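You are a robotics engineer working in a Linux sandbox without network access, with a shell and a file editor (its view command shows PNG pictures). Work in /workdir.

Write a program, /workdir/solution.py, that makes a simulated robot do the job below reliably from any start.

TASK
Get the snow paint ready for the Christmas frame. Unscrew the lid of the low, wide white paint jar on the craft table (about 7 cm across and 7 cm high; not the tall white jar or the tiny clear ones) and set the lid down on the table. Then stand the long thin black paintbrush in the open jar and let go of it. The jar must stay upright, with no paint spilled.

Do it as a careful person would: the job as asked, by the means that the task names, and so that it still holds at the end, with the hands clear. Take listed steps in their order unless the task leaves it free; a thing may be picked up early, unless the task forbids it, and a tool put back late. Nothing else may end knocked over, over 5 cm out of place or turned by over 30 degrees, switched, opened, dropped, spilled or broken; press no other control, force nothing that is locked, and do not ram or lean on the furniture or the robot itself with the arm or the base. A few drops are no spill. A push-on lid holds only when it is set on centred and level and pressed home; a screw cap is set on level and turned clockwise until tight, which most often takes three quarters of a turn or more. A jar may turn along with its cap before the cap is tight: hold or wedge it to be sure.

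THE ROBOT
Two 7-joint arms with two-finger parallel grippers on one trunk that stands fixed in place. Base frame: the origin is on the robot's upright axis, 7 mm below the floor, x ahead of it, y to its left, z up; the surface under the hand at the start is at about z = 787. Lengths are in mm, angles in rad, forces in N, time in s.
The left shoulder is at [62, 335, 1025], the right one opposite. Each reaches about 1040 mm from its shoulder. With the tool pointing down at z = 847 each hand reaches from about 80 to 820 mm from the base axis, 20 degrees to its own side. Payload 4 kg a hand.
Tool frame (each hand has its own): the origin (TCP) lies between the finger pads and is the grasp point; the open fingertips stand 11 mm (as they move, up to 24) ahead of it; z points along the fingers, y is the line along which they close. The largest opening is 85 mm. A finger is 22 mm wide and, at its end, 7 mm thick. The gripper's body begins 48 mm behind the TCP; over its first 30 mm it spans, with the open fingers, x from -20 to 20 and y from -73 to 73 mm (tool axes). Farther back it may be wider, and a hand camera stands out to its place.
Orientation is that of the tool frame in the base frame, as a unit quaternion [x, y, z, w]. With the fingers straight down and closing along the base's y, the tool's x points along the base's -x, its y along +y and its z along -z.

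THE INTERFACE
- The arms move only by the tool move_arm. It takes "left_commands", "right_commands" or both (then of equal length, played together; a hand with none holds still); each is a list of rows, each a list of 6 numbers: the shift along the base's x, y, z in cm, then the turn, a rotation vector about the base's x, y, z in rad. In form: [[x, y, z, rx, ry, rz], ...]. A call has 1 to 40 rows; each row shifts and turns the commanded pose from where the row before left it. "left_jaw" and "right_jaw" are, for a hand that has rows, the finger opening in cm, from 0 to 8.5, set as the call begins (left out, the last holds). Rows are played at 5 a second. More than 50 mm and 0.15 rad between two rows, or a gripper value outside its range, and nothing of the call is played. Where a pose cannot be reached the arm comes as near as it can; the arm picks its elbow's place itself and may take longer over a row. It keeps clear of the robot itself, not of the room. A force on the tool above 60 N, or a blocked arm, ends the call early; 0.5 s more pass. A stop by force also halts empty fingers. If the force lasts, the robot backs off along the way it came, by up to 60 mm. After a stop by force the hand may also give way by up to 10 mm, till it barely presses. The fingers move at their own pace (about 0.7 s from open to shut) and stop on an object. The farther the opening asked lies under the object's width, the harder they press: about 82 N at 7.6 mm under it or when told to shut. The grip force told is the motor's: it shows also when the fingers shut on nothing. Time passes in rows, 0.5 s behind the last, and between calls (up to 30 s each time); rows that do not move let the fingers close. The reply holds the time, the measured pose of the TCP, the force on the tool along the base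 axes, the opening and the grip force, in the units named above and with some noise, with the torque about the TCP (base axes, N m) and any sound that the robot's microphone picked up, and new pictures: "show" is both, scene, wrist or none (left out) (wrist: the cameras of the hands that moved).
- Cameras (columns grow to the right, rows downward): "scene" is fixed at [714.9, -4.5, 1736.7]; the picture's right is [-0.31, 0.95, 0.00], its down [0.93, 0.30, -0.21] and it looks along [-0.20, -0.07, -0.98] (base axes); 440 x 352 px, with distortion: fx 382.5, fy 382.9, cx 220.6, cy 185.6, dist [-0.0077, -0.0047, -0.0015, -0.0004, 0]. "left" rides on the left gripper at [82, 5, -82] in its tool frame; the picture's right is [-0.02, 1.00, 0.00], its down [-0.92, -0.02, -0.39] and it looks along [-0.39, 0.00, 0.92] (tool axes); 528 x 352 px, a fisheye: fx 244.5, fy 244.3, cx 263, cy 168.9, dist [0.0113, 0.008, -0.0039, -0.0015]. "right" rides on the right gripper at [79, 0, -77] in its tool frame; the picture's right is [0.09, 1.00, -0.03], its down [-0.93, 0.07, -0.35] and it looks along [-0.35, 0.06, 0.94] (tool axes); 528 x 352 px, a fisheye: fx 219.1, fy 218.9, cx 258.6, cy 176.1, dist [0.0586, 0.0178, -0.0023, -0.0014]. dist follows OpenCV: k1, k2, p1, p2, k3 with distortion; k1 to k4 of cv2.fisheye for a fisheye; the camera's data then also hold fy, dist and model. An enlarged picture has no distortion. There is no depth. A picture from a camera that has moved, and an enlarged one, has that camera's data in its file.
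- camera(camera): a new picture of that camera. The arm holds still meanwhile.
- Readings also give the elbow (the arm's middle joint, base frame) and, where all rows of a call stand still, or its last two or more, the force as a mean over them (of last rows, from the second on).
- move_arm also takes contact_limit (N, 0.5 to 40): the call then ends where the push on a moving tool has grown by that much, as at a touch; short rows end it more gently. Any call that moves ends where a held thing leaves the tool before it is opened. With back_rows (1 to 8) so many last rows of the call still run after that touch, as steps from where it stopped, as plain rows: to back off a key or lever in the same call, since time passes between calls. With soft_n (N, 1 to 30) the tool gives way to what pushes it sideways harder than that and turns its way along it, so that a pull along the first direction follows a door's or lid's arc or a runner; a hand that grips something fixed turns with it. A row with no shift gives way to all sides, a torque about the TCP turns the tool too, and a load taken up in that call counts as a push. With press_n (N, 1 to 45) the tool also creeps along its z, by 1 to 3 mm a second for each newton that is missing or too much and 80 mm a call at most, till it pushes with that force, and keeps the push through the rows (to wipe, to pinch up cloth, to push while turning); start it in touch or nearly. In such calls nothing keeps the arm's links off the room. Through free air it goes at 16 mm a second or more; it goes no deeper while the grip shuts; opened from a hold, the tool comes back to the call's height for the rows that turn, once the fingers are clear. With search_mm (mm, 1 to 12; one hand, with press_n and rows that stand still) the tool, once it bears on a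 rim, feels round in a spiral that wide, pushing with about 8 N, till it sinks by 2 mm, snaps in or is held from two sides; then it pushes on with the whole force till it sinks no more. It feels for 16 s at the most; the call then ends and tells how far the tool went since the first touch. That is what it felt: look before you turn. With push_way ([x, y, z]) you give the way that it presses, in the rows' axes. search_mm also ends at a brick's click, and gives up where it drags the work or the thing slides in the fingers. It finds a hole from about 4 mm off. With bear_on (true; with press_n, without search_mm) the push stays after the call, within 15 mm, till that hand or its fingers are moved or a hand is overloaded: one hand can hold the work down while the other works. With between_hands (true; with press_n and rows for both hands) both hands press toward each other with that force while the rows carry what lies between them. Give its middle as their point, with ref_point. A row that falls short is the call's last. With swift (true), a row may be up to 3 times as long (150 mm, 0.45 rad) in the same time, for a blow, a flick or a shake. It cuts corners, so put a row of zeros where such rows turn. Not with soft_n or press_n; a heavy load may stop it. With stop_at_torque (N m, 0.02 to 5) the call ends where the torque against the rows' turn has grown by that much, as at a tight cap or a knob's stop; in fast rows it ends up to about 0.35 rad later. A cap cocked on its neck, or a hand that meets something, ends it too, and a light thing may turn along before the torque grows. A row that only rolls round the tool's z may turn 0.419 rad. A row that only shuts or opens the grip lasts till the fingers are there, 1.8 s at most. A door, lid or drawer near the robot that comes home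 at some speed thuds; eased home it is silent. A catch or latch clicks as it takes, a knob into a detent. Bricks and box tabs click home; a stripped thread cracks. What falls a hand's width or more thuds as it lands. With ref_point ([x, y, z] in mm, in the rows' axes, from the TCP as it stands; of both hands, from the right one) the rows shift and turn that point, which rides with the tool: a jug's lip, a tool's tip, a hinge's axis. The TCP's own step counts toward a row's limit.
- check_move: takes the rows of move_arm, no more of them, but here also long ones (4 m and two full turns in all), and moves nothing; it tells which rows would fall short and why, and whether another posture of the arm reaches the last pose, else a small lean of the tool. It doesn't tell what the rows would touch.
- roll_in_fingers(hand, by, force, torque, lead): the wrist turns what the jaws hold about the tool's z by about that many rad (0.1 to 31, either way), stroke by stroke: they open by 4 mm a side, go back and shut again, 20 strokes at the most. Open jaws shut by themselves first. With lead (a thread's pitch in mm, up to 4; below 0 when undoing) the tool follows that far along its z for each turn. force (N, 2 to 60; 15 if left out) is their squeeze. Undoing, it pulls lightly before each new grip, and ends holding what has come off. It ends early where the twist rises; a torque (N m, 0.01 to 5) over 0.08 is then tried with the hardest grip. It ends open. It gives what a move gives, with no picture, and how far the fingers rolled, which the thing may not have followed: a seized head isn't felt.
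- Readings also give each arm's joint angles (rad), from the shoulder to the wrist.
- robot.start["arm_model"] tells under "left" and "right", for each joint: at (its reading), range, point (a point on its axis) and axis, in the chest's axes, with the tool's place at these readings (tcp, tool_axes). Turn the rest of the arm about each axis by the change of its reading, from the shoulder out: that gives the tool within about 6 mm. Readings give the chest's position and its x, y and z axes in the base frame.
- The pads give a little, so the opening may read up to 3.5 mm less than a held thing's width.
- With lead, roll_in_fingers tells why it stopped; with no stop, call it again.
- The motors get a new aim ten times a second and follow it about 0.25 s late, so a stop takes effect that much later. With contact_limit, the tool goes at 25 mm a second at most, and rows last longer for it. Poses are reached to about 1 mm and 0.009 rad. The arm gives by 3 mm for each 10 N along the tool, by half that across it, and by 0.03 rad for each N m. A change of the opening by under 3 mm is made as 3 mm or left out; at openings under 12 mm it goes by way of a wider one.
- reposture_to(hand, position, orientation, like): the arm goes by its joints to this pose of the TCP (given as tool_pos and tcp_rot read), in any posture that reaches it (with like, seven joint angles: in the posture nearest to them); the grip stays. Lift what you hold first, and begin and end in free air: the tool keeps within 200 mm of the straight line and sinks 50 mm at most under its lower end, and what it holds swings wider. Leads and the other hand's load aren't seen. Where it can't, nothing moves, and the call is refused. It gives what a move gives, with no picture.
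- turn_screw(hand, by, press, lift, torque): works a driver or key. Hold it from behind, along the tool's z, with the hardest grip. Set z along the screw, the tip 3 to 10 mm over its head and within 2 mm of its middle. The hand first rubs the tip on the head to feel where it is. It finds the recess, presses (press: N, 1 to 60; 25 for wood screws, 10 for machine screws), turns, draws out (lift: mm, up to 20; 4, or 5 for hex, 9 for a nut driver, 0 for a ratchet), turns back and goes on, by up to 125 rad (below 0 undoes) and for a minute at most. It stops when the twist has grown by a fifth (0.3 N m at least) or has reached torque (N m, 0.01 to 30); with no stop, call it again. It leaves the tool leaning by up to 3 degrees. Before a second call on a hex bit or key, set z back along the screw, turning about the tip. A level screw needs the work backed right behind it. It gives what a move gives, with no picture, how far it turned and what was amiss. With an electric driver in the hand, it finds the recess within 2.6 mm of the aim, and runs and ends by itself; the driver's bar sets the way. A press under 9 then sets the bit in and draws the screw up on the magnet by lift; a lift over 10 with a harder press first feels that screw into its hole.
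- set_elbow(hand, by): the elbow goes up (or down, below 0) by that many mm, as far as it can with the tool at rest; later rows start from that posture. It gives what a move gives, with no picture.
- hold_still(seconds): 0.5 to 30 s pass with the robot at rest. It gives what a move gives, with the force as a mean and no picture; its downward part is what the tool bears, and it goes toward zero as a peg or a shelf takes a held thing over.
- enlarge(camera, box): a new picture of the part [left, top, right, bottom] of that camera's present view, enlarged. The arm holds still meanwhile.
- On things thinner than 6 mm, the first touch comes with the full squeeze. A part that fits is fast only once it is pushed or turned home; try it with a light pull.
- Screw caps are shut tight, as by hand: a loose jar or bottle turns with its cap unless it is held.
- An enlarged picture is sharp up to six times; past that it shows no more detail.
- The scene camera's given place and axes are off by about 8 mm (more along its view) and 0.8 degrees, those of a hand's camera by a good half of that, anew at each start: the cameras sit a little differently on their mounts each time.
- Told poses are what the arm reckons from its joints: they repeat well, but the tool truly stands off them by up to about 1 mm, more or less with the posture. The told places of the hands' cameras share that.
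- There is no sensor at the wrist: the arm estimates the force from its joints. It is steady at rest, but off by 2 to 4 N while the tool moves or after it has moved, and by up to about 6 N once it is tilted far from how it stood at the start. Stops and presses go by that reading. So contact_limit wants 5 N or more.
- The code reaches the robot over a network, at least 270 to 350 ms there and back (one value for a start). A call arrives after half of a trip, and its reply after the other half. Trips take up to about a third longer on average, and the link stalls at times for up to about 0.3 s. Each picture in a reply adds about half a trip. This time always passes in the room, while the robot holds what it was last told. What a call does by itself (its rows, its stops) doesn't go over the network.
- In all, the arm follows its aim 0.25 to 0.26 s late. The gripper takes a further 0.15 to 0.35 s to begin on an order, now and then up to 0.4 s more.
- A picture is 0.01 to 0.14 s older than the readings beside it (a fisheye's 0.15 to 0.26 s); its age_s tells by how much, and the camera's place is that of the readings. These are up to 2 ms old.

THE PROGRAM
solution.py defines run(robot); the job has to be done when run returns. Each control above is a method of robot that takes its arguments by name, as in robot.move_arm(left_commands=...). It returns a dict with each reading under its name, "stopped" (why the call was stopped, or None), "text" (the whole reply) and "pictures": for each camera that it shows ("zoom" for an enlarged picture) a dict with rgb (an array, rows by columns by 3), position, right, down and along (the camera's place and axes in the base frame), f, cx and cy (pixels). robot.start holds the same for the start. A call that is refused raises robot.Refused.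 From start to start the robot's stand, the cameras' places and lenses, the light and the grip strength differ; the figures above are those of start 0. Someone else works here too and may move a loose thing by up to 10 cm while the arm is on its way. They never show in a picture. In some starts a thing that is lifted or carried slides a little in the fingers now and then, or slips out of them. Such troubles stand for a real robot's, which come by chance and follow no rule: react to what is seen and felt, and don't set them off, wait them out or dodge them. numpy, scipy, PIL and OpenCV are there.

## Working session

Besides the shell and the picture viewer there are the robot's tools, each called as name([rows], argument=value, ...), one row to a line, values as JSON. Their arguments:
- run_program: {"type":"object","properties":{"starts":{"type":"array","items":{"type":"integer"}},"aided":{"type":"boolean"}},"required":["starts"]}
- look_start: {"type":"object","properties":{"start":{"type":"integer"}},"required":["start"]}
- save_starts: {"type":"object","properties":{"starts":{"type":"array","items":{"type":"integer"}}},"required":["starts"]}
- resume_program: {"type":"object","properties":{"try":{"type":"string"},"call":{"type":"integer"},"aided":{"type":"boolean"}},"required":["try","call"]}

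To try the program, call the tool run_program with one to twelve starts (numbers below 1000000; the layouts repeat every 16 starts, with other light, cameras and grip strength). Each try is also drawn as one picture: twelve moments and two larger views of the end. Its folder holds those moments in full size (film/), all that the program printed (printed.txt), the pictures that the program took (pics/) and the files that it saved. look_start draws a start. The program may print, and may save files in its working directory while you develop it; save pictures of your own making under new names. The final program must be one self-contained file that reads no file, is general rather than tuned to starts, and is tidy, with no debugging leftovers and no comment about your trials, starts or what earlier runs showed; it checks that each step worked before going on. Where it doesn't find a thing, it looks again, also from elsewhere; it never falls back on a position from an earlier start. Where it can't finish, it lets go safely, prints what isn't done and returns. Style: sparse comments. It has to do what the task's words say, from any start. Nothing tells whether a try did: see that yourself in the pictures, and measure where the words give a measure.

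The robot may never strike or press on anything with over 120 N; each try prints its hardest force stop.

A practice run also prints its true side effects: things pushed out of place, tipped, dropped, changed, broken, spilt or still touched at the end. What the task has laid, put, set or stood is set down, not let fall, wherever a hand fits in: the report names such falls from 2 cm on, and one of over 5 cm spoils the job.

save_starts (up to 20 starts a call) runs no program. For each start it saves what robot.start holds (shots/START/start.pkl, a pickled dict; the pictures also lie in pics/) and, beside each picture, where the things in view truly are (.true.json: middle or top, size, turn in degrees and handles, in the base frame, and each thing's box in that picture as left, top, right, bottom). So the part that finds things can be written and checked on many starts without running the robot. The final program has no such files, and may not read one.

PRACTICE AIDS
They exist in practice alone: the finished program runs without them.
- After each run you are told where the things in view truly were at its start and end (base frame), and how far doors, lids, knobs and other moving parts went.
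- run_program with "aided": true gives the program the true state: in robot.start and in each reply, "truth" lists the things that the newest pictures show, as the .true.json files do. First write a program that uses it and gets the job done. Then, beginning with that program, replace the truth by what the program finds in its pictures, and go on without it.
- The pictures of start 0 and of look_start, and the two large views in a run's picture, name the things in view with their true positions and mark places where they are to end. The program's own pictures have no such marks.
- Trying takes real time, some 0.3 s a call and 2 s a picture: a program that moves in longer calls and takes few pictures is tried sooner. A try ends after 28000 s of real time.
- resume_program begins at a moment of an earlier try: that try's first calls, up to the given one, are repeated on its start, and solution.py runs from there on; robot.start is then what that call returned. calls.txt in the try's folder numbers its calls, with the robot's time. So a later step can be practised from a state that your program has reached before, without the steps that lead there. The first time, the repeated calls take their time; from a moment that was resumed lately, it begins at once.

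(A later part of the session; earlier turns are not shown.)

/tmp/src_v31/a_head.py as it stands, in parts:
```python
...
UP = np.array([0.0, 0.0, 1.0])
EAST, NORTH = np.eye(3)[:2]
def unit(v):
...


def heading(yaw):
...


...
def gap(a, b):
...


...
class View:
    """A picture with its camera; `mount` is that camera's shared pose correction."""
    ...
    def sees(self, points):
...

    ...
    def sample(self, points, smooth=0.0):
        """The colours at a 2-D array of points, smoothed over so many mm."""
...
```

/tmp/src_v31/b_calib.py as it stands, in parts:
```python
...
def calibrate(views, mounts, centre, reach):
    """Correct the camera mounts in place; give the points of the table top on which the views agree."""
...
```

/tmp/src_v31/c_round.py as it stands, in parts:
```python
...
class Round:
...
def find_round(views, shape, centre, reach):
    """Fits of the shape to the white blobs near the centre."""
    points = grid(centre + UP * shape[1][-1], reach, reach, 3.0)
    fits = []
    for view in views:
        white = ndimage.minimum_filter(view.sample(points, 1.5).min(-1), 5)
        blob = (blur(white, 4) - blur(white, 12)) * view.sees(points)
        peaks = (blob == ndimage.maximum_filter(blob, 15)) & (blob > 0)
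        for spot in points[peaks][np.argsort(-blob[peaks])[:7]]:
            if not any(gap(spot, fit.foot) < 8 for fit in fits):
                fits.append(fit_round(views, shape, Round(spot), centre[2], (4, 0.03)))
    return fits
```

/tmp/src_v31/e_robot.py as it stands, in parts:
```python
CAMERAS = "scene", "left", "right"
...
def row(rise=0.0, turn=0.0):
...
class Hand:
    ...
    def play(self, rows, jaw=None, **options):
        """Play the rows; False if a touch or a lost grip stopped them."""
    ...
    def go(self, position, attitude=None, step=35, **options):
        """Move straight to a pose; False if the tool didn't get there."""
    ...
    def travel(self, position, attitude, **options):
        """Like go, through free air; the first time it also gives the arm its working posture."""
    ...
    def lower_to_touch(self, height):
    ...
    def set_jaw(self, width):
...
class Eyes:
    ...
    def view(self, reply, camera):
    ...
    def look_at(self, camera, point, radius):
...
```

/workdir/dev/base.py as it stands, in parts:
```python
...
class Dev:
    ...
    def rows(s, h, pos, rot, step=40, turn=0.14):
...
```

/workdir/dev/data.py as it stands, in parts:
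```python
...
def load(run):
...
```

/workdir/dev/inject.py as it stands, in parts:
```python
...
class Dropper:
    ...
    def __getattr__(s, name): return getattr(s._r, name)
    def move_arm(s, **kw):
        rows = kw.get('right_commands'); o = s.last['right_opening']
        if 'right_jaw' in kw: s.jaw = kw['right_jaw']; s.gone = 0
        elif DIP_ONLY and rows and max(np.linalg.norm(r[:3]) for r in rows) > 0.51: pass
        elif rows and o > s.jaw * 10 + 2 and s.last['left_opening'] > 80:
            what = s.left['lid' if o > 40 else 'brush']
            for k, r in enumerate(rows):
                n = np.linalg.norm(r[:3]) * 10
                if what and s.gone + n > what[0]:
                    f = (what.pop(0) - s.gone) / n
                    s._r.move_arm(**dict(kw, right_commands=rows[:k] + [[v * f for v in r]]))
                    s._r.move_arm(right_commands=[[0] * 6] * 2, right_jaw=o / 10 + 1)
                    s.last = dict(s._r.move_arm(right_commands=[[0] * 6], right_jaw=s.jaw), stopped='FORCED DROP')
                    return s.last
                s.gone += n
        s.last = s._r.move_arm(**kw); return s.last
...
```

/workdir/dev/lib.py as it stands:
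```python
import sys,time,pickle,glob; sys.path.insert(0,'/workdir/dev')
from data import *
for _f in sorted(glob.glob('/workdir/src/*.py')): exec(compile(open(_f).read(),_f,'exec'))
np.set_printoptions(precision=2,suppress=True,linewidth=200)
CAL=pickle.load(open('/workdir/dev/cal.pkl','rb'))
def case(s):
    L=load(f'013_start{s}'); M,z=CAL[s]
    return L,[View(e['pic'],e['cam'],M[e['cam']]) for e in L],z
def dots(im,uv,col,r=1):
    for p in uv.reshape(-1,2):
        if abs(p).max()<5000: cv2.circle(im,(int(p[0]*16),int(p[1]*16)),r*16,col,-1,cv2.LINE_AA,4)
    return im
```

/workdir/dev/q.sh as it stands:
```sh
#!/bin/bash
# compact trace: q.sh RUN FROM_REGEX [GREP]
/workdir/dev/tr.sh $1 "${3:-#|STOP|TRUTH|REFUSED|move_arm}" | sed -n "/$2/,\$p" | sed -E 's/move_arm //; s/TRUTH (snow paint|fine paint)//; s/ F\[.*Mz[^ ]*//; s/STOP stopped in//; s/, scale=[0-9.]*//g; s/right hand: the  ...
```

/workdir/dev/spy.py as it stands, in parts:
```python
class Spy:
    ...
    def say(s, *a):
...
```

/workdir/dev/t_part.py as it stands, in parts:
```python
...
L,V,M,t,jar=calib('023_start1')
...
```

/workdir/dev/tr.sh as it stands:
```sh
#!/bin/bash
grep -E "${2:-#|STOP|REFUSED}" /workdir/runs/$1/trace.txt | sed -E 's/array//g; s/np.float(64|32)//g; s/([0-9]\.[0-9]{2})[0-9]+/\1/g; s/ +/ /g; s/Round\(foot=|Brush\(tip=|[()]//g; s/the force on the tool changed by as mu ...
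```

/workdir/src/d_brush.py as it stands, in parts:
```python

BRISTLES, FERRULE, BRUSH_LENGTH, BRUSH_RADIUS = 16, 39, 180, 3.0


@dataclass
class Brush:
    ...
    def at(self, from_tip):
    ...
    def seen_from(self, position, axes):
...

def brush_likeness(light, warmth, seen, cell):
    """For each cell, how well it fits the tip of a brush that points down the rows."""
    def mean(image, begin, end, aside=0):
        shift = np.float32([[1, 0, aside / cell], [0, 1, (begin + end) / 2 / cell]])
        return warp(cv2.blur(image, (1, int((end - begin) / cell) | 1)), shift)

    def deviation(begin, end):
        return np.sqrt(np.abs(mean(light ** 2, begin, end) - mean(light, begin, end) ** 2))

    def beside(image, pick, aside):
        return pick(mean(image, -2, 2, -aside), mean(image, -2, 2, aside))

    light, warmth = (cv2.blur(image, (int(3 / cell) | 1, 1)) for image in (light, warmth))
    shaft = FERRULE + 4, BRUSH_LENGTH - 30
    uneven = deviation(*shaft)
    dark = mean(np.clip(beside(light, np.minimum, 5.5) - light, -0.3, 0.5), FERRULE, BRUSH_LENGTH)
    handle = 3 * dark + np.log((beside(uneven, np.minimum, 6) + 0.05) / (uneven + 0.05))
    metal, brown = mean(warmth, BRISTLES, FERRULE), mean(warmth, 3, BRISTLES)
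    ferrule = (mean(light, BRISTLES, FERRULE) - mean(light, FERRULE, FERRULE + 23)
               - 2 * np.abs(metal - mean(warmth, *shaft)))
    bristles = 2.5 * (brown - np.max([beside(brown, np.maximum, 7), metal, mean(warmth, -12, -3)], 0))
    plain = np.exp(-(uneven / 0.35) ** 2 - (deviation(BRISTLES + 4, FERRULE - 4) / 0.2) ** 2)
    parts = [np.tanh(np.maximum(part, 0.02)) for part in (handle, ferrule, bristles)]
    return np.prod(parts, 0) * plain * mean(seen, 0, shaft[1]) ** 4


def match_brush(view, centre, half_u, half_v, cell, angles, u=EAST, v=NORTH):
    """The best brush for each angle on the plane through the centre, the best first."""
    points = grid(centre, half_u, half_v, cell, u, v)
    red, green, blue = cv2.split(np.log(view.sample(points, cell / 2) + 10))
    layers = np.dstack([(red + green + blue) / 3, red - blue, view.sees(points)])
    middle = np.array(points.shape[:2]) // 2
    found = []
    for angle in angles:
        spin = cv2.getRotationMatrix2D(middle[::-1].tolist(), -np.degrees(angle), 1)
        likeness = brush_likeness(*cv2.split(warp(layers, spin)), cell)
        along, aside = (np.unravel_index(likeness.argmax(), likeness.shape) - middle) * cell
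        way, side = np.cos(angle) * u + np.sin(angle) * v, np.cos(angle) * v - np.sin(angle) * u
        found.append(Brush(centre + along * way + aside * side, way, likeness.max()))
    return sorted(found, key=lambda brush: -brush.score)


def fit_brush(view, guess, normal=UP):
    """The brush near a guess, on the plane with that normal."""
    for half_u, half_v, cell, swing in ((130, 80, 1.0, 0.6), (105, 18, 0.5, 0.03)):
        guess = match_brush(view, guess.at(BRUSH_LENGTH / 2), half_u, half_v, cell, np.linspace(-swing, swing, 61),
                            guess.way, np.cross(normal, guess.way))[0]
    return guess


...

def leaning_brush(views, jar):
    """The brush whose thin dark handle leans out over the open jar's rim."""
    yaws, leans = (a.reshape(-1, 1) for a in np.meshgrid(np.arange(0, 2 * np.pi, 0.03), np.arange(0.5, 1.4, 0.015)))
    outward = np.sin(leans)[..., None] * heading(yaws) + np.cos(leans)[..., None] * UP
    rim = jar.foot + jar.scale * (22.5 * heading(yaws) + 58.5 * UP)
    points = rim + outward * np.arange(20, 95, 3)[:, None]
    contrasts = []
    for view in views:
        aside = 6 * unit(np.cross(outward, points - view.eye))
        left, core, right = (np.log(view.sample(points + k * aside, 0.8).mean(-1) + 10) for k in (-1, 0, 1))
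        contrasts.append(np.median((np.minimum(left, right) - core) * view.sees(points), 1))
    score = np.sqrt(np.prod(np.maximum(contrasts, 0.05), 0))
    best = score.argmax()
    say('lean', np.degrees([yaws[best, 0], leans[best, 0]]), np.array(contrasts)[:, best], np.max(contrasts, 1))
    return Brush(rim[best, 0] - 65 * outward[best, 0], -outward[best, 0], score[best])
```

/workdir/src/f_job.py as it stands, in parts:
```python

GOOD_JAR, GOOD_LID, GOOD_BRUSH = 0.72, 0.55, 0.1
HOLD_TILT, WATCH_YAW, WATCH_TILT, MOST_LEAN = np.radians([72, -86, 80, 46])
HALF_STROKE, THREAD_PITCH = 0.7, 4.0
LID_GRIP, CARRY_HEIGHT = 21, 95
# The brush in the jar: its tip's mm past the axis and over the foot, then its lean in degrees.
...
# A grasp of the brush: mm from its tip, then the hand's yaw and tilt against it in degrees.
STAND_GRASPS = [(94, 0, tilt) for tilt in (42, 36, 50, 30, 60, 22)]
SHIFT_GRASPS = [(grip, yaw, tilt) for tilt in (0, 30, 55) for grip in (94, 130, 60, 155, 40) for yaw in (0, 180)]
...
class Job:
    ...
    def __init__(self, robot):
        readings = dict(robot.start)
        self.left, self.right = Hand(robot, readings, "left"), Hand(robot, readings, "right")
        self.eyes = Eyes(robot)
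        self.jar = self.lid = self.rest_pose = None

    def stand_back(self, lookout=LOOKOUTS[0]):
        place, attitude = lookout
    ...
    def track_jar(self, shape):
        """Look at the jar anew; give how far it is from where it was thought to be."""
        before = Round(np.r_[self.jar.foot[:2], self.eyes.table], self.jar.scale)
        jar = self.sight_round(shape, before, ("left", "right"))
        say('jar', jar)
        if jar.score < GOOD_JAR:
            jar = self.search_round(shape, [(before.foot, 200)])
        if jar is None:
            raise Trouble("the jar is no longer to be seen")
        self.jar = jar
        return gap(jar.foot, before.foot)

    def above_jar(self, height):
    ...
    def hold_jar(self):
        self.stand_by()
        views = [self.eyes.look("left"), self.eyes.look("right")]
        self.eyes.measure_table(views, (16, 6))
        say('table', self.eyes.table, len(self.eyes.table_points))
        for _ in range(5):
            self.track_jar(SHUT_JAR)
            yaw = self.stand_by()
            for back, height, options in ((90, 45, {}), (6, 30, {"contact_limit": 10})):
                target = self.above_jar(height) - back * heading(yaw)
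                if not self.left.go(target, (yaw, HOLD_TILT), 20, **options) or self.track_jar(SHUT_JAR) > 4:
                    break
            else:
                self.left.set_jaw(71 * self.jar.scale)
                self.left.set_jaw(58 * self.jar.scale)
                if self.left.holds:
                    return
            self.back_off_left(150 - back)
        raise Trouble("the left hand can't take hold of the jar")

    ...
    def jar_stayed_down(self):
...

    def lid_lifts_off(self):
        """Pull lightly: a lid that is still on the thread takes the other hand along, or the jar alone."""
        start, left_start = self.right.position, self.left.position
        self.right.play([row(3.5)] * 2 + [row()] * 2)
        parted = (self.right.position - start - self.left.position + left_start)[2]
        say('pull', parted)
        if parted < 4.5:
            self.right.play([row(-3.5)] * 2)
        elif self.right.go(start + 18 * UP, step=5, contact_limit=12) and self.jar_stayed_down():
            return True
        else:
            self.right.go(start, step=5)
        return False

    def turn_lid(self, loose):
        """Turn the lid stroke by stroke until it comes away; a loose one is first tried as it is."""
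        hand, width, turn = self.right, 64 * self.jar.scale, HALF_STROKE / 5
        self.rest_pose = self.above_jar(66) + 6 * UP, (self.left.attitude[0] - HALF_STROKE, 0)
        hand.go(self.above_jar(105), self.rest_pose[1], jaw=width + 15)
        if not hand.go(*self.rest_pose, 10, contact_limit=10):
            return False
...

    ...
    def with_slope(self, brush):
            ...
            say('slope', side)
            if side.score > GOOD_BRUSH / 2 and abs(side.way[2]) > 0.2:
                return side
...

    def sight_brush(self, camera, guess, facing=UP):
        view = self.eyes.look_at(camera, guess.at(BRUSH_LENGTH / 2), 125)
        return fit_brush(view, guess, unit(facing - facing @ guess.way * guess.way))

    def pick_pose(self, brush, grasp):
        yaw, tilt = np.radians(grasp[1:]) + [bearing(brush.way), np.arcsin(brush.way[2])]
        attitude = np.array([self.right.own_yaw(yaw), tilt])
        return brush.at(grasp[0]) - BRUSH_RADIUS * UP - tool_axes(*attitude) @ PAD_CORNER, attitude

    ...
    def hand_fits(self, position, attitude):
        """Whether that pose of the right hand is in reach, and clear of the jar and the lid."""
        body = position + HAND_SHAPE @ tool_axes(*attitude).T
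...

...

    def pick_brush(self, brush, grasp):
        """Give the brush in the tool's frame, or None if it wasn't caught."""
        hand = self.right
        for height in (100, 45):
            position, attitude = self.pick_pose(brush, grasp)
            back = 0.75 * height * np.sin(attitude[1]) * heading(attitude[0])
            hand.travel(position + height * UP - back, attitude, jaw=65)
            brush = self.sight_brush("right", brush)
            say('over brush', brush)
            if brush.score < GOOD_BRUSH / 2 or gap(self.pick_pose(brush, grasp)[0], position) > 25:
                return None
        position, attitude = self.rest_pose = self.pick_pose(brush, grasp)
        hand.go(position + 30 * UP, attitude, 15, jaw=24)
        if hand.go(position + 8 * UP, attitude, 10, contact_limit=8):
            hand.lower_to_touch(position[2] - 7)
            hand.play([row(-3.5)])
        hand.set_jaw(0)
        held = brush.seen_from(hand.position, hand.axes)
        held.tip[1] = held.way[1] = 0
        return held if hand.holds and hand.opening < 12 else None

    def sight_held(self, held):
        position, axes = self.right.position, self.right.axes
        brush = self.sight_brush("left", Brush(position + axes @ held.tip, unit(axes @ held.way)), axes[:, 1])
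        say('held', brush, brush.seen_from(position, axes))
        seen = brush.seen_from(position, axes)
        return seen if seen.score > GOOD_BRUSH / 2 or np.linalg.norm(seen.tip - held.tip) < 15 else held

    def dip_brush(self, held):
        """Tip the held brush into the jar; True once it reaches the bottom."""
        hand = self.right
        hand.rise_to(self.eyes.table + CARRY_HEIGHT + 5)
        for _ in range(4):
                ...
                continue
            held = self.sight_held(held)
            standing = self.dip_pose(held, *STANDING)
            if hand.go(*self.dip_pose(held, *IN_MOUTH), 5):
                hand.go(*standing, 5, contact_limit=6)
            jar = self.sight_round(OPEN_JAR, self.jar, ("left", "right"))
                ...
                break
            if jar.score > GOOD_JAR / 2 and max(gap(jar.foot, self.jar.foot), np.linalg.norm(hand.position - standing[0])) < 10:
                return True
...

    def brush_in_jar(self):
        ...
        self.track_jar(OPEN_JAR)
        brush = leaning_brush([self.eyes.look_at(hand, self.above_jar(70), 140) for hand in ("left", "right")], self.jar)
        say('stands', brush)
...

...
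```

```bash
cd /workdir && echo == 9; dev/tr.sh 032_start9 'move_arm|#|TRUTH' | sed -n '/^26 /,$p' | sed -E 's/ q\[[^]]*\]//; s/move_arm //; s/TRUTH snow paint//' | cut -c1-130 | head -90
```

```text
== 9
26 t=54.8 L [635.9,-101.7,801.0] F[-3.9,1.7,-1.4] Mz0.29 o66.4 g72.4
27 t=56.8 R [639.8,-107.1,876.1] F[0.7,-0.9,2.2] Mz-0.11 o79.2 g0.1
28 t=58.9 R [640.0,-107.2,843.6] F[-1.4,-1.3,2.9] Mz-0.02 o79.2 g0.1
29 t=60.5 R [640.1,-107.2,844.1] F[-1.4,-1.2,3.7] Mz-0.01 o65.2 g62.3
30 t=63.5 R [640.1,-107.1,844.9] F[1.4,-0.9,2.8] Mz-0.09 o65.2 g62.8
  jar lid [640.0, -107.0, 831.0] 3.0 0 [823.0, 839.0]
31 t=65.1 R [640.3,-107.3,851.8] F[1.0,-0.9,-0.8] Mz-0.04 o65.2 g62.9
  jar [640.0, -108.0, 807.0] -77.0 0 [778.0, 836.0]
  jar lid [640.0, -107.0, 838.0] 3.0 0 [830.0, 846.0]
 # pull 7.29
32 t=66.5 R [640.1,-108.2,858.2] F[2.3,-2.6,-7.8] Mz-0.07 o65.2 g62.2
  jar [641.0, -109.0, 813.0] -77.0 1 [784.0, 842.0]
  jar lid [640.0, -108.0, 844.0] 3.0 1 [836.0, 853.0]
 # parted 0.26 0.51
35 t=69.2 R [640.2,-106.0,850.8] F[0.5,-2.5,3.7] Mz0.03 o65.2 g62.2
  jar [640.0, -106.0, 806.0] -77.0 0 [777.0, 835.0]
  jar lid [640.0, -106.0, 837.0] 3.0 0 [829.0, 845.0]
36 t=72.6 R [640.0,-105.5,849.6] F[-1.0,-0.8,0.7] Mz0.02 o76.8 g0.1
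  jar [641.0, -108.0, 807.0] -77.0 0 [778.0, 836.0]
  jar lid [641.0, -108.0, 838.0] 3.0 0 [830.0, 846.0]
37 t=76.2 R [639.6,-106.5,850.6] F[-2.5,-0.7,2.2] Mz-0.02 o64.8 g72.9
  jar lid [642.0, -107.0, 838.0] 84.0 0 [830.0, 846.0]
38 t=77.8 R [639.3,-106.8,855.3] F[-0.1,-2.0,-5.8] Mz-0.11 o64.8 g72.6
  jar [642.0, -108.0, 811.0] -77.0 0 [783.0, 840.0]
  jar lid [642.0, -107.0, 843.0] 83.0 0 [835.0, 852.0]
 # pull -0.10
39 t=79.0 R [639.4,-105.9,852.1] F[-2.0,-1.6,0.0] Mz-0.08 o64.8 g72.7
  jar [642.0, -107.0, 808.0] -77.0 0 [779.0, 837.0]
  jar lid [642.0, -106.0, 840.0] 83.0 0 [832.0, 848.0]
40 t=82.4 R [639.8,-104.9,849.9] F[-0.7,-1.0,2.0] Mz-0.1 o76.4 g0.1
  jar lid [641.0, -108.0, 839.0] 86.0 0 [831.0, 847.0]
41 t=86.2 R [639.1,-106.6,851.4] F[-1.9,-1.5,3.2] Mz-0.07 o64.0 g72.2
  jar lid [642.0, -107.0, 839.0] 166.0 0 [831.0, 848.0]
42 t=87.8 R [638.8,-106.4,856.0] F[-1.4,-1.5,-4.7] Mz0.0 o64.0 g72.1
  jar [641.0, -107.0, 811.0] -77.0 0 [783.0, 840.0]
  jar lid [641.0, -107.0, 844.0] 166.0 0 [836.0, 852.0]
 # pull 0.89
43 t=89.0 R [639.1,-105.1,852.4] F[-2.9,-1.6,0.1] Mz0.04 o64.0 g72.1
  jar [641.0, -106.0, 808.0] -77.0 0 [779.0, 836.0]
  jar lid [641.0, -106.0, 840.0] 166.0 0 [832.0, 848.0]
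44 t=92.9 R [639.9,-105.7,851.8] F[-0.9,-0.5,0.5] Mz-0.04 o76.8 g0.1
45 t=96.5 R [639.1,-106.2,852.5] F[-1.0,-2.2,1.8] Mz-0.01 o64.0 g72.3
  jar lid [640.0, -107.0, 841.0] -112.0 0 [833.0, 849.0]
46 t=98.1 R [639.7,-106.2,857.4] F[-0.4,-3.3,-6.4] Mz-0.13 o64.0 g72.1
  jar [641.0, -106.0, 812.0] -77.0 0 [784.0, 841.0]
  jar lid [641.0, -106.0, 846.0] -112.0 0 [838.0, 854.0]
 # pull 0.19
47 t=99.3 R [639.2,-106.0,853.1] F[-1.7,-3.0,0.8] Mz-0.02 o64.0 g71.8
  jar [640.0, -106.0, 808.0] -77.0 0 [779.0, 836.0]
  jar lid [640.0, -106.0, 841.0] -112.0 0 [833.0, 849.0]
48 t=102.9 R [639.2,-105.9,852.7] F[0.6,-0.8,1.8] Mz0.09 o76.8 g0.1
49 t=106.7 R [639.4,-106.3,853.6] F[-2.9,0.0,0.7] Mz0.03 o64.8 g72.4
  jar lid [640.0, -107.0, 842.0] -30.0 0 [834.0, 850.0]
50 t=108.3 R [639.7,-106.3,860.8] F[-1.8,1.2,0.5] Mz-0.05 o64.8 g72.9
  jar lid [640.0, -107.0, 849.0] -30.0 0 [841.0, 857.0]
 # pull 7.29
51 t=109.7 R [639.5,-106.2,871.6] F[-0.6,0.9,-0.6] Mz-0.06 o64.8 g0.0
  jar lid [640.0, -106.0, 860.0] -30.0 0 [852.0, 868.0]
 # parted 0.45 0.42
54 t=112.7 R [639.3,-106.2,853.8] F[-1.1,1.7,1.3] Mz-0.03 o64.8 g72.6
  jar lid [640.0, -106.0, 842.0] -30.0 0 [834.0, 850.0]
55 t=116.3 R [639.8,-105.3,853.8] F[0.6,0.6,2.3] Mz-0.15 o76.4 g0.1
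56 t=120.6 R [640.0,-104.8,856.4] F[0.0,-0.1,3.5] Mz-0.12 o63.6 g71.1
  jar lid [627.0, -102.0, 844.0] 12.0 1 [835.0, 852.0]
57 t=122.2 R [639.1,-105.8,861.2] F[0.5,0.0,-0.4] Mz-0.09 o63.6 g71.3
  jar lid [627.0, -103.0, 849.0] 12.0 1 [840.0, 857.0]
 # pull 3.40
58 t=123.4 R [639.9,-105.6,855.7] F[-0.5,0.2,4.4] Mz0.03 o63.6 g70.7
  jar [640.0, -106.0, 806.0] -77.0 0 [777.0, 835.0]
  jar lid [627.0, -103.0, 843.0] 12.0 1 [834.0, 852.0]
59 t=127.0 R [639.5,-106.3,854.0] F[-1.2,-0.1,1.0] Mz0.04 o76.4 g0.3
  jar [640.0, -107.0, 808.0] -77.0 0 [779.0, 836.0]
  jar lid [626.0, -95.0, 836.0] 12.0 32 [805.0, 867.0]
60 t=130.9 R [640.0,-107.9,857.6] F[-2.3,-1.1,1.9] Mz-0.14 o53.6 g1.0 STOP stopped in row 10 right hand: the held thing left the t
  jar [640.0, -105.0, 806.0] -77.0 0 [777.0, 835.0]
  jar lid [633.0, -112.0, 837.0] 54.0 24 [816.0, 858.0]
61 t=132.3 R [639.9,-107.8,857.2] F[-1.8,-0.4,1.2] Mz-0.11 o85.2 g0.0
  jar lid [633.0, -113.0, 835.0] 54.0 22 [814.0, 856.0]
62 t=134.3 R [639.3,-107.6,941.5] F[0.7,-1.5,0.3] Mz-0.14 o85.2 g0.0
63 t=135.7 L [636.3,-100.2,799.0] F[-2.8,1.4,-0.5] Mz0.4 o85.2 g0.1
  jar [641.0, -104.0, 800.0] -77.0 0 [771.0, 828.0]
  jar lid [637.0, -111.0, 830.0] 54.0 18 [812.0, 848.0]
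64 t=137.5 L [585.6,-37.0,825.5] F[-2.2,0.5,0.6] Mz0.31 o85.2 g0.1
65 t=139.3 R [640.3,-107.4,942.6] F[-0.6,-1.2,1.1] Mz0.03 o85.2 g0.0
66 t=140.9 L [547.4,11.5,882.7] F[-3.7,0.5,-0.3] Mz0.68 o85.2 g0.0
 # table 770.77 1138
 # jar [ 640.27, -104.16, 771.19], scale=0.99, score=0.60
 # search [ 640.76, -104.98, 771.56], scale=1.00, score=0.73 [ 640.43, -104.05, 771.45], scale=1.00, score=0.63
 # search [ 641.03, -104.53, 771.7 ], scale=1.00, score=0.70 [ 640.44, -104.05, 771.41], scale=1.00, score=0.62
 # search [840.86, -70.49, 774.42], scale=1.02, score=0.37 [841.84, -69.85, 776.58], scale=1.05, score=0.49
```

```bash
cd /workdir && dev/tr.sh 032_start11 'move_arm|#|TRUTH fine' | sed -n '/FORCED/,$p' | sed -E 's/ q\[[^]]*\]//; s/move_arm //; s/TRUTH fine//; s/ Mz[^ ]*//' | cut -c1-170 | head -48; python3 - <<'E'
import pickle,numpy as np,cv2
f=open('/workdir/runs/032_start11/pics.pkl','rb'); L=[]
while True:
    try: L.append(pickle.load(f))
    except EOFError: break
S=[p for p in L if 96<p['n']<125]
print([(p['n'],p['cam'],np.shape(p['pic']['rgb'])[0]) for p in S])
Z=[p for p in S if np.shape(p['pic']['rgb'])[0]!=352][:4]
print([p['n'] for p in Z])
cv2.imwrite('/workdir/v/s11.png',np.hstack([cv2.resize(np.asarray(p['pic']['rgb']).astype(np.uint8),(380,380)) for p in Z])[...,::-1])
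E
```

```text
83 t=168.0 R [517.0,-45.4,898.6] F[2.6,-0.2,-2.2] o0.0 g28.2 STOP FORCED DROP
  paintbrush [490.0, -5.0, 784.0] 19.0 81 [780.0, 788.0]
 # still [584.7 , -64.69, 780.69], scale=0.99, score=0.91 [-45.95 12.99 16.87]
88 t=172.1 R [516.3,-45.5,972.7] F[3.2,-0.3,-1.3] o0.0 g27.5
 # jar [584.64, -64.67, 780.64], scale=0.99, score=0.93
 # lean [75.63 58.73] [ 0.38 -0.09] [0.38 0.16]
 # stands [576.43, -96.72, 805.32], way=[-0.21, -0.83, -0.52], score=0.13
98 t=182.0 R [449.7,-300.3,1041.9] F[2.0,1.9,-1.6] o0.0 g27.4
 # brush scene [571.79, 22.78, 784.88], way=[0.94, 0.33, 0. ], score=0.17 [573.17, 25.02, 784.88], way=[0.95, 0.33, 0. ], score=0.36
 # slope [573.17, 25.02, 782.33], way=[0.95, 0.33, 0. ], score=0.42
 # grasp 94, 0, 42 None
107 t=198.3 R [430.0,-24.5,906.9] F[2.5,-0.9,-1.2] o65.2 g0.0
 # over brush [573.39, 22.84, 784.88], way=[0.95, 0.32, 0. ], score=0.49
110 t=201.2 R [455.5,-16.2,852.1] F[3.6,-1.5,-2.9] o65.2 g0.2
 # over brush [573.87, 22.97, 784.88], way=[0.95, 0.31, 0. ], score=0.37
112 t=204.6 R [477.2,-8.5,836.2] F[3.1,-0.2,-2.3] o24.1 g0.2
  paintbrush [554.0, 22.0, 784.0] 19.0 81 [780.0, 788.0]
113 t=206.3 R [477.7,-9.2,814.5] F[3.0,-0.7,-0.6] o24.1 g0.0
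114 t=208.9 R [476.7,-9.1,806.2] F[1.3,-1.0,-0.3] o24.1 g0.0 STOP stopped in row 8 right hand: touch
115 t=209.9 R [476.9,-8.8,806.1] F[0.3,-2.6,7.0] o24.1 g0.0
116 t=211.5 R [477.2,-6.1,806.3] F[1.0,2.4,5.9] o4.8 g31.6
  paintbrush [555.0, 20.0, 784.0] 19.0 81 [780.0, 788.0]
117 t=213.7 R [478.0,-9.0,878.2] F[2.5,0.2,-3.0] o4.8 g31.5
  paintbrush [556.0, 17.0, 855.0] 19.0 81 [851.0, 859.0]
118 t=216.8 R [486.9,-37.1,873.9] F[2.5,1.4,-1.2] o4.8 g30.8
  paintbrush [568.0, -59.0, 852.0] -15.0 82 [848.0, 856.0]
 # jar [584.89, -64.93, 780.48], scale=1.00, score=0.88
 # held [615.44, -72.9 , 846.45], way=[ 0.96, -0.27, -0.02], score=0.00 [ 79.83, -0. , 110.38], way=[0.73, 0. , 0.69], score=0.00
125 t=224.2 R [541.5,-53.1,914.6] F[1.7,0.8,0.5] o4.5 g30.8
  paintbrush [592.0, -67.0, 853.0] -16.0 84 [802.0, 904.0]
126 t=226.8 R [562.2,-58.0,876.2] F[2.7,0.7,-1.2] o0.0 g26.8
  paintbrush [623.0, -65.0, 846.0] -5.0 108 [835.0, 856.0]
  paintbrush [624.0, -60.0, 839.0] 0.0 155 [820.0, 858.0]
 # still [583.87, -64.02, 781.3 ], scale=1.00, score=0.74 [ 0.25 0.5 -0.69]
131 t=229.8 R [562.1,-57.9,881.3] F[2.3,-0.5,-1.4] o0.0 g27.0 STOP stopped in row 1 right hand: the held thing left the tool; the commanded pose is now the measured one
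  paintbrush [625.0, -60.0, 837.0] 1.0 150 [810.0, 865.0]
 # jar [583.93, -64.29, 781.07], scale=1.00, score=0.76
 # lean [75.63 59.59] [ 0.51 -0.01] [0.51 0.34]
 # stands [575.64, -96.65, 807.07], way=[-0.21, -0.84, -0.51], score=0.16
139 t=236.6 R [562.5,-58.5,971.6] F[2.4,-0.1,-1.1] o0.0 g27.5
  paintbrush [720.0, -69.0, 784.0] 29.0 63 [780.0, 788.0]
141 t=242.5 R [450.1,-300.0,1042.1] F[3.3,-2.1,-2.1] o0.0 g26.5
 # brush scene [795.39, -24.74, 784.88], way=[0.88, 0.48, 0. ], score=0.11 [796.41, -23.46, 784.88], way=[0.88, 0.48, 0. ], score=0.26
 # slope [795.63, -23.89, 783.77], way=[0.88, 0.48, 0.03], score=0.49
 # grasp 94, 0, 42 None
150 t=255.4 R [662.7,-96.7,906.5] F[1.8,0.3,-2.2] o65.2 g0.2
 # over brush [740.18, -99.01, 784.88], way=[0.48, 0.88, 0. ], score=0.00
153 t=258.6 R [662.8,-96.8,906.9] F[4.2,0.6,-1.2] o85.1 g0.1
[(99, 'scene', 352), (100, 'left', 352), (101, 'right', 352), (102, 'scene', 352), (103, 'scene', 351), (104, 'left', 352), (105, 'left', 528), (108, 'right', 352), (109, 'right', 528), (111, 'right', 352), (119, 'left', 352), (120, 'left', 528), (121, 'right', 352), (122, 'right', 528), (123, 'left', 352), (124, 'left', 528)]
[103, 105, 109, 120]
```

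View /workdir/v/s11.png

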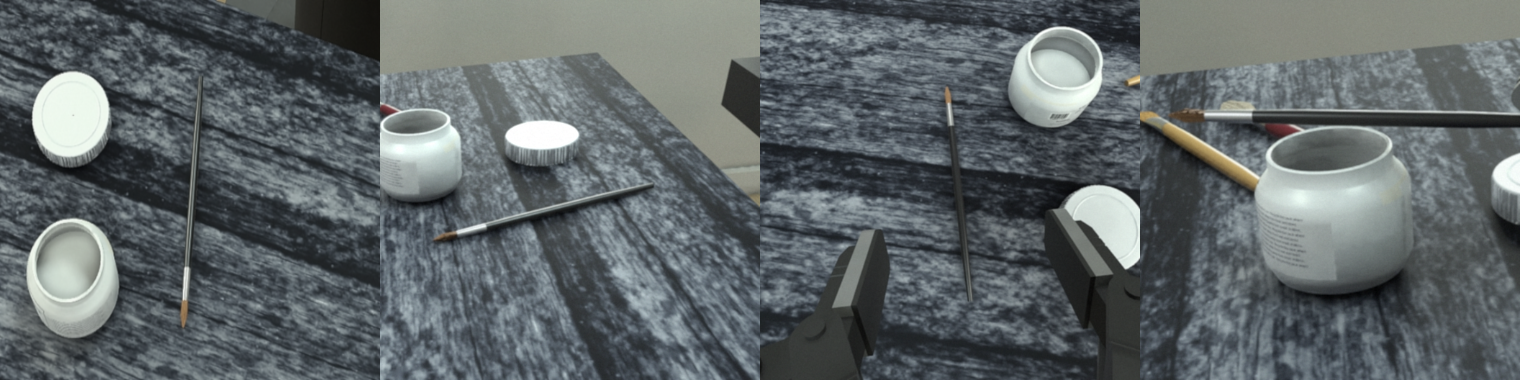

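```bash
cd /workdir && cat > dev/pv.py <<'E'
import pickle,sys,numpy as np,cv2
def load(run):
    f=open(f'/workdir/runs/{run}/pics.pkl','rb'); L=[]
    while True:
        try: L.append(pickle.load(f))
        except EOFError: return L
if __name__=='__main__':
    out=[]
    for a in sys.argv[1:]:
        run,ns=a.split(':'); L=load(run)
        for n in ns.split(','):
            im=np.asarray([p for p in L if p['n']==int(n)][0]['pic']['rgb']).astype(np.uint8)
            out.append(cv2.resize(im,(int(400*im.shape[1]/im.shape[0]),400)))
    cv2.imwrite('/workdir/v/pv.png',np.hstack(out)[...,::-1])
E
python3 dev/pv.py 032_start11:146,152; dev/q.sh 032_start11 '^153' '# (over|brush|grasp)|TRUTH fine|^153' | head -12; cat dev/data.py dev/t_part.py
```

```text
153 t=258.6 R [662.8,-96.8,906.9] o85.1 q[2.8,-0.8,2.2,1.9,1.7,0.4,-1.3]
 # brush scene [795.39, -24.74, 784.88], way=[0.88, 0.48, 0. ], score=0.11 [796.73, -24.06, 784.88], way=[0.88, 0.48, 0.
 # grasp 94, 0, 42 None
 # over brush [ 761.51, -114.7 , 784.88], way=[0.76, 0.65, 0. ], score=0.00
 # brush scene [795.39, -24.74, 784.88], way=[0.88, 0.48, 0. ], score=0.11 [796.73, -24.06, 784.88], way=[0.88, 0.48, 0.
 # grasp 94, 0, 42 None
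 # over brush [740.36, -99.49, 784.88], way=[0.48, 0.88, 0. ], score=0.00
 # brush scene [795.39, -24.74, 784.88], way=[0.88, 0.48, 0. ], score=0.11 [796.73, -24.06, 784.88], way=[0.88, 0.48, 0.
 # grasp 94, 0, 42 None
 # over brush [740.76, -99.75, 784.88], way=[0.48, 0.88, 0. ], score=0.00
 # brush scene [795.39, -24.74, 784.88], way=[0.88, 0.48, 0. ], score=0.11 [796.73, -24.06, 784.88], way=[0.88, 0.48, 0.
 # grasp 94, 0, 42 None
import pickle, numpy as np, cv2
def load(run):
    out=[]; f=open(f'/workdir/runs/{run}/pics.pkl','rb')
    while True:
        try: out.append(pickle.load(f))
        except EOFError: return out
def sheet(path, ims, cols, size=None):
    ims=[np.clip(i,0,255).astype(np.uint8) for i in ims]
    ims=[np.dstack([i]*3) if i.ndim==2 else i for i in ims]
    if size: ims=[cv2.resize(i,None,fx=size/max(i.shape[:2]),fy=size/max(i.shape[:2]),interpolation=cv2.INTER_AREA) for i in ims]
    H=max(i.shape[0] for i in ims);W=max(i.shape[1] for i in ims)
    M=np.zeros((H*((len(ims)+cols-1)//cols),W*cols,3),np.uint8)
    for k,i in enumerate(ims): M[k//cols*H:k//cols*H+i.shape[0],k%cols*W:k%cols*W+i.shape[1]]=i
    cv2.imwrite(path,M[...,::-1])
from lib import *
import re
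def calib(run):
    L=load(run); M={c:np.zeros(6) for c in CAMERAS}; V=[View(e['pic'],e['cam'],M[e['cam']]) for e in L]
    t=open(f'/workdir/runs/{run}/trace.txt').read(); z=float(re.search(r'# table (\S+)',t)[1]); n=int(re.findall(r'(\d+) camera[^\n]*\n   # table',t)[0])
    for r in (40,10): calibrate(V[:3],M,np.array([600,0,z]),r)
    for r in (16,6): calibrate(V[:3]+[v for v,e in zip(V,L) if e['n'] in (n-1,n)],M,np.array([600,0,z]),r)
    m=re.findall(r'# jar Round\(foot=array\((\[[^]]*\])\), scale=([\d.]+)',t[:t.index('# pull')])[-1]
    return L,V,M,t,Round(np.array(eval(m[0])),float(m[1]))
def show(tag,vs,jar):
    f=[fit_round(vs,OPEN_JAR,jar,jar.foot[2]+h) for h in (0,16)]
    print(tag,[(round(a.score,2),(a.foot-jar.foot).round(1).tolist()) for a in f])
for s in (1,4,6,9,11,30):
    L,V,M,t,jar=calib(f'026_start{s}'); n=int(re.findall(r'(\d+) camera[^\n]*right[^\n]*\n   # parted',t)[0])
    show(s,[v for v,e in zip(V,L) if e['n'] in (n-1,n)],jar)
L,V,M,t,jar=calib('023_start1')
show('along',[View(e['pic'],e['cam'],M[e['cam']]) for e in load('027_start1')[-2:]],jar)
```

View /workdir/v/pv.png

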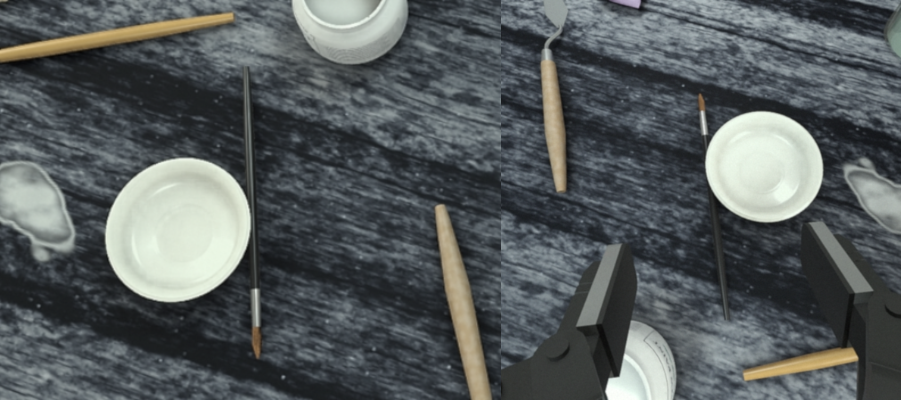

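```bash
cd /workdir && python3 - <<'E'
def sub(p,*pairs):
    s=open(p).read()
    for a,b in pairs:
        assert s.count(a)==1,(p,a,s.count(a))
        s=s.replace(a,b)
    open(p,'w').write(s)
sub('src/d_brush.py',
("BRISTLES, FERRULE, BRUSH_LENGTH, BRUSH_RADIUS = 16, 39, 180, 3.0\n","BRISTLES, FERRULE, BRUSH_LENGTH, BRUSH_RADIUS = 16, 39, 180, 3.0\nHANDLE, HANDLE_FRONT, HANDLE_REAR = (FERRULE, BRUSH_LENGTH), (FERRULE, 75), (100, BRUSH_LENGTH)\n"),
('''def brush_likeness(light, warmth, seen, cell):
    """For each cell, how well it fits the tip of a brush that points down the rows."""''','''def brush_likeness(light, warmth, seen, cell, part):
    """For each cell, how well it fits the tip of a brush that points down the rows and shows that part."""'''),
("shaft = FERRULE + 4, BRUSH_LENGTH - 30","shaft = part[0] + 4, min(part[1], BRUSH_LENGTH - 30)"),
("-0.3, 0.5), FERRULE, BRUSH_LENGTH)","-0.3, 0.5), *part)"),
("""    parts = [np.tanh(np.maximum(part, 0.02)) for part in (handle, ferrule, bristles)]
    return np.prod(parts, 0) * plain""","""    return np.tanh(np.maximum([handle, ferrule, bristles], 0.02)).prod(0) * plain"""),
("angles, u=EAST, v=NORTH):","angles, u=EAST, v=NORTH, part=HANDLE):"),
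("spin)), cell)","spin)), cell, part)"),
("def fit_brush(view, guess, normal=UP):","def fit_brush(view, guess, normal, part):"),
("np.cross(normal, guess.way))[0]","np.cross(normal, guess.way), part)[0]"),
)
p='src/d_brush.py'; s=open(p).read()
s=s[:s.index("def leaning_brush")]+'''def leaning_brush(side_view, top_view, jar):
    """The brush whose thin dark handle leans out over the open jar's rim."""
    yaws, leans = (a.reshape(-1, 1) for a in np.meshgrid(np.arange(0, 2 * np.pi, 0.03), np.arange(0.5, 1.4, 0.015)))
    outward = np.sin(leans)[..., None] * heading(yaws) + np.cos(leans)[..., None] * UP
    rim = jar.foot + jar.scale * (22.5 * heading(yaws) + 58 * UP)

    def contrast(view, begin, end):
        points = rim + outward * np.linspace(begin, end, 25)[:, None]
        aside = 6 * unit(np.cross(outward, points - view.eye))
        left, core, right = (np.log(view.sample(points + k * aside, 1.2).mean(-1) + 10) for k in (-1, 0, 1))
        return np.median((np.minimum(left, right) - core) * view.sees(points), 1).clip(0.05)

    score = np.sqrt(contrast(side_view, 20, 95) * contrast(top_view, -18, 12))
    best = score.argmax()
    say('lean', np.degrees([yaws[best, 0], leans[best, 0]]), contrast(side_view, 20, 95)[best], contrast(top_view, -18, 12)[best])
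    return Brush(rim[best, 0] - 65 * outward[best, 0], -outward[best, 0], score[best])
'''
open(p,'w').write(s)
sub('src/c_round.py',("for spot in points[peaks][np.argsort(-blob[peaks])[:7]]:","for spot in [*points[peaks][np.argsort(-blob[peaks])[:7]], centre]:"))
sub('src/f_job.py',('leaning_brush([self.eyes.look_at(hand, self.above_jar(70), 140) for hand in ("left", "right")], self.jar)','leaning_brush(*(self.eyes.look_at(hand, self.above_jar(70), 140) for hand in ("left", "right")), self.jar)'))
E
cat dev/lib.py; cat > dev/cal2.py <<'E'
from lib import *
import re,lib
def calib(run):
    L=load(run); M={c:np.zeros(6) for c in CAMERAS}; V={e['n']:View(e['pic'],e['cam'],M[e['cam']]) for e in L[3:]}; V0=[View(e['pic'],e['cam'],M[e['cam']]) for e in L[:3]]
    t=open(f'/workdir/runs/{run}/trace.txt').read(); z=float(re.search(r'# table (\S+)',t)[1]); n=int(re.findall(r'(\d+) camera[^\n]*\n   # table',t)[0])
    for r in (40,10): calibrate(V0,M,np.array([600,0,z]),r)
    for r in (16,6): calibrate(V0+[V[n-1],V[n]],M,np.array([600,0,z]),r)
    return {e['n']:e for e in L},V,t,z
def last_jar(t,upto):
    m=re.findall(r'# jar Round\(foot=array\((\[[^]]*\])\), scale=([\d.]+)',t[:upto])[-1]
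    return Round(np.array(eval(m[0])),float(m[1]))
def call_before(t,pos): return int(re.findall(r'\n(\d+) ',t[:pos])[-1])
E
cat > dev/t_lean.py <<'E'
from cal2 import *
np.set_printoptions(precision=2,suppress=True)
for s in (2,3,4,6,11):
    L,V,t,z=calib(f'032_start{s}')
    for m in list(re.finditer('# lean',t))[:4]:
        n=call_before(t,m.start()); jar=last_jar(t,m.start())
        side=max(k for k in V if k<=n and V[k].camera=='left')
        b=L[n]['truth']['fine paintbrush']; h=np.diff(b['foot_top_z'])[0]
        print(s,n,'true yaw',b['yaw']+180,'lean',np.degrees(np.arccos((h-3)/180)).round(),end=' ')
        leaning_brush.__globals__['say']=lambda *a:print(*[np.round(x,2) for x in a[1:]],end=' ')
        print(round(leaning_brush(V[side],V[n],jar).score,2))
E
cd dev && python3 t_lean.py
```

```text
import sys,time,pickle,glob; sys.path.insert(0,'/workdir/dev')
from data import *
for _f in sorted(glob.glob('/workdir/src/*.py')): exec(compile(open(_f).read(),_f,'exec'))
np.set_printoptions(precision=2,suppress=True,linewidth=200)
CAL=pickle.load(open('/workdir/dev/cal.pkl','rb'))
def case(s):
    L=load(f'013_start{s}'); M,z=CAL[s]
    return L,[View(e['pic'],e['cam'],M[e['cam']]) for e in L],z
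def dots(im,uv,col,r=1):
    for p in uv.reshape(-1,2):
        if abs(p).max()<5000: cv2.circle(im,(int(p[0]*16),int(p[1]*16)),r*16,col,-1,cv2.LINE_AA,4)
    return im
2 96 true yaw 154.0 lean 50.0 [158.14  51.85] 0.88 0.44 0.62
3 96 true yaw 160.0 lean 51.0 [158.14  52.71] 0.98 0.36 0.59
3 124 true yaw 160.0 lean 40.0 [159.86  41.54] 1.18 0.6 0.84
4 96 true yaw 163.0 lean 52.0 [161.57  52.71] 0.86 0.36 0.56
4 124 true yaw 158.0 lean 41.0 [159.86  41.54] 1.09 0.59 0.8
6 101 true yaw 158.0 lean 69.0 [89.38 69.04] 0.3 0.05 0.12
11 96 true yaw 199.0 lean 88.0 [75.63 58.73] 0.35 0.05 0.13
11 138 true yaw 181.0 lean 73.0 [75.63 59.59] 0.41 0.05 0.14
11 162 true yaw 209.0 lean 88.0 [84.22 67.32] 0.3 0.05 0.12
11 185 true yaw 209.0 lean 88.0 [84.22 67.32] 0.3 0.05 0.12
```

```bash
cd /workdir && cat > dev/sub.py <<'E'
def sub(p,*pairs):
    s=open(p).read()
    for a,b in pairs:
        assert s.count(a)==1,(p,a,s.count(a))
        s=s.replace(a,b)
    open(p,'w').write(s)
def between(p,a,b,new):
    s=open(p).read(); i=s.index(a); j=s.index(b,i); open(p,'w').write(s[:i]+new+s[j:])
E
PYTHONPATH=dev python3 - <<'E'
from sub import *
p='src/f_job.py'
sub(p,("""        if jar.score < GOOD_JAR:
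            jar = self.search_round""","""        if jar.score < (FAIR_JAR if gap(jar.foot, before.foot) < 5 else GOOD_JAR):
            jar = self.search_round"""),
("GOOD_JAR, GOOD_LID, GOOD_BRUSH = 0.72, 0.55, 0.1","GOOD_JAR, FAIR_JAR, GOOD_LID, GOOD_BRUSH, FAIR_BRUSH = 0.72, 0.45, 0.55, 0.1, 0.05"),
("jar.score > GOOD_JAR / 2","jar.score > FAIR_JAR"),
("side.score > GOOD_BRUSH / 2","side.score > GOOD_BRUSH"),
("        self.jar = self.lid = self.rest_pose = None\n","        self.jar = self.lid = self.rest_pose = None\n        self.tight_places = []\n"),
("""                return False
        return abs(attitude[0]""","""                return False
        if any(gap(position, place) < 20 for place in self.tight_places):
            return False
        return abs(attitude[0]"""),
("is in reach, and clear of the jar and the lid.","is in reach and clear of the things known."),
("STAND_GRASPS = [(94, 0, tilt) for tilt in (42, 36, 50, 30, 60, 22)]","STAND_GRASPS = [(grip, 0, tilt) for grip in (94, 125, 155) for tilt in (42, 36, 50, 30, 60, 22)]"),
("""            held = self.sight_held(held)
""","""            held = self.sight_held(held)
            if held.score < FAIR_BRUSH or np.linalg.norm(held.tip) < 90:
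                break
"""),
)
between(p,"    def lid_lifts_off","    def turn_lid",'''    def lid_lifts_off(self):
        """Pull lightly: a lid that is still on the thread takes the other hand along, or the jar alone."""
        def parted():
            return (self.right.position - start - self.left.position + left_start)[2]

        start, left_start = self.right.position, self.left.position
        self.right.play([row(3.5)] * 2 + [row()] * 2)
        say('pull', parted())
        if parted() < 2.5:
            self.right.play([row(-3.5)] * 2)
            return False
        self.right.go(start + 18 * UP, step=5, contact_limit=12)
        if parted() > 14 and self.jar_stayed_down():
            return True
        self.left.set_jaw(self.left.opening + 6)
        self.right.go(start, step=5, contact_limit=8)
        self.left.set_jaw(JAR_SQUEEZE * self.jar.scale)
        return False

''')
sub(p,("self.left.set_jaw(58 * self.jar.scale)","self.left.set_jaw(JAR_SQUEEZE * self.jar.scale)"),
("LID_GRIP, CARRY_HEIGHT = 21, 95","JAR_SQUEEZE, LID_GRIP, CARRY_HEIGHT = 58, 21, 95"))
between(p,"    def sight_brush","    def pick_pose",'''    def sight_brush(self, camera, guess, facing=UP):
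        view = self.eyes.look_at(camera, guess.at(BRUSH_LENGTH / 2), 125)
        fits = [fit_brush(view, guess, unit(facing - facing @ guess.way * guess.way), part) for part in HANDLE_PARTS]
        say('parts', [(round(float(fit.score), 2), round(np.linalg.norm(fit.tip - guess.tip))) for fit in fits])
        return max(fits, key=lambda fit: min(fit.score, GOOD_BRUSH))

''')
between(p,"    def pick_brush","    def dip_brush",'''    def pick_brush(self, brush, grasp):
        """Give the brush in the tool's frame, or None if it wasn't caught as planned."""
        hand = self.right
        for height in (100, 45):
            position, attitude = self.pick_pose(brush, grasp)
            back = 0.75 * height * np.sin(attitude[1]) * heading(attitude[0])
            hand.travel(position + height * UP - back, attitude, jaw=65)
            brush = self.sight_brush("right", brush)
            say('over brush', brush)
            if brush.score < FAIR_BRUSH or gap(self.pick_pose(brush, grasp)[0], position) > 25:
                return None
        position, attitude = self.rest_pose = self.pick_pose(brush, grasp)
        hand.go(position + 35 * UP, attitude, 15, jaw=24)
        if not hand.go(position + 8 * UP, attitude, 10, contact_limit=8):
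            self.tight_places.append(position)
            return None
        hand.lower_to_touch(position[2] - 7)
        hand.play([row(-3.5)])
        if gap(self.sight_brush("right", brush).tip, brush.tip) > 10:
            return None
        hand.set_jaw(0)
        held = brush.seen_from(hand.position, hand.axes)
        held.tip[1] = held.way[1] = 0
        return held if hand.holds and hand.opening < 12 else None

    def sight_held(self, held):
        position, axes = self.right.position, self.right.axes
        brush = self.sight_brush("left", Brush(position + axes @ held.tip, unit(axes @ held.way)), axes[:, 1])
        say('held', brush, brush.seen_from(position, axes))
        return brush.seen_from(position, axes)

''')
sub('src/d_brush.py',("HANDLE, HANDLE_FRONT, HANDLE_REAR = (FERRULE, BRUSH_LENGTH), (FERRULE, 75), (100, BRUSH_LENGTH)","HANDLE_PARTS = (FERRULE, BRUSH_LENGTH), (FERRULE, 75), (100, BRUSH_LENGTH)"),("part=HANDLE)","part=HANDLE_PARTS[0])"))
E
cat > dev/t_parts.py <<'E'
from cal2 import *
rng=np.random.default_rng(0)
for s in (2,4,11):
    L,V,t,z=calib(f'032_start{s}'); worst=np.zeros(3); t0=time.time();k=0
    for m in list(re.finditer('# over brush',t))[:5]:
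        n=call_before(t,m.start()); b=L[n]['truth']['fine paintbrush']; way=heading(np.radians(b['yaw'])); c=np.r_[b['centre'][:2],z+3]
        g=Brush(c+90*way,way)
        print(s,n,[(round(float(f.score),2),round(gap(f.tip,g.tip),1),round(gap(f.at(94),g.at(94)),1)) for f in (fit_brush(V[n],g,UP,p) for p in HANDLE_PARTS)])
        for _ in range(6):
            w=heading(rng.uniform(0,6.3)); q=Brush(c+90*w+rng.uniform(30,100)*heading(rng.uniform(0,6.3)),w);k+=3
            for i,p in enumerate(HANDLE_PARTS):
                f=fit_brush(V[n],q,UP,p)
                if gap(f.tip,g.tip)>15: worst[i]=max(worst[i],f.score)
    print('false',worst.round(3).tolist(),(time.time()-t0)/k)
E
cd dev && python3 t_parts.py | sed 's/np.float64//g'
```

```text
2 67 [(0.31, (2.0), (1.6)), (0.44, (1.1), (1.8)), (0.46, (1.1), (1.1))]
2 69 [(0.18, (2.5), (1.8)), (0.29, (1.1), (2.6)), (0.22, (1.1), (1.1))]
false [0.011, 0.172, 0.056] 0.5973227222760519
4 67 [(0.36, (1.7), (1.4)), (0.46, (1.0), (2.3)), (0.47, (1.1), (1.4))]
4 69 [(0.29, (1.4), (1.4)), (0.4, (1.0), (2.3)), (0.3, (1.0), (1.0))]
false [0.017, 0.157, 0.021] 0.6001678705215454
11 67 [(0.28, (2.9), (2.7)), (0.36, (2.0), (2.9)), (0.44, (2.1), (2.0))]
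11 69 [(0.16, (2.5), (2.5)), (0.31, (1.9), (3.3)), (0.21, (2.0), (2.1))]
11 109 [(0.5, (2.1), (2.0)), (0.49, (2.1), (2.3)), (0.51, (2.3), (2.0))]
11 111 [(0.38, (1.8), (1.5)), (0.38, (1.6), (1.8)), (0.37, (1.9), (1.6))]
11 152 [(0.0, (93.7), (112.4)), (0.1, (4.1), (7.7)), (0.16, (2.5), (2.6))]
false [0.025, 0.096, 0.019] 0.5757171021567451
```

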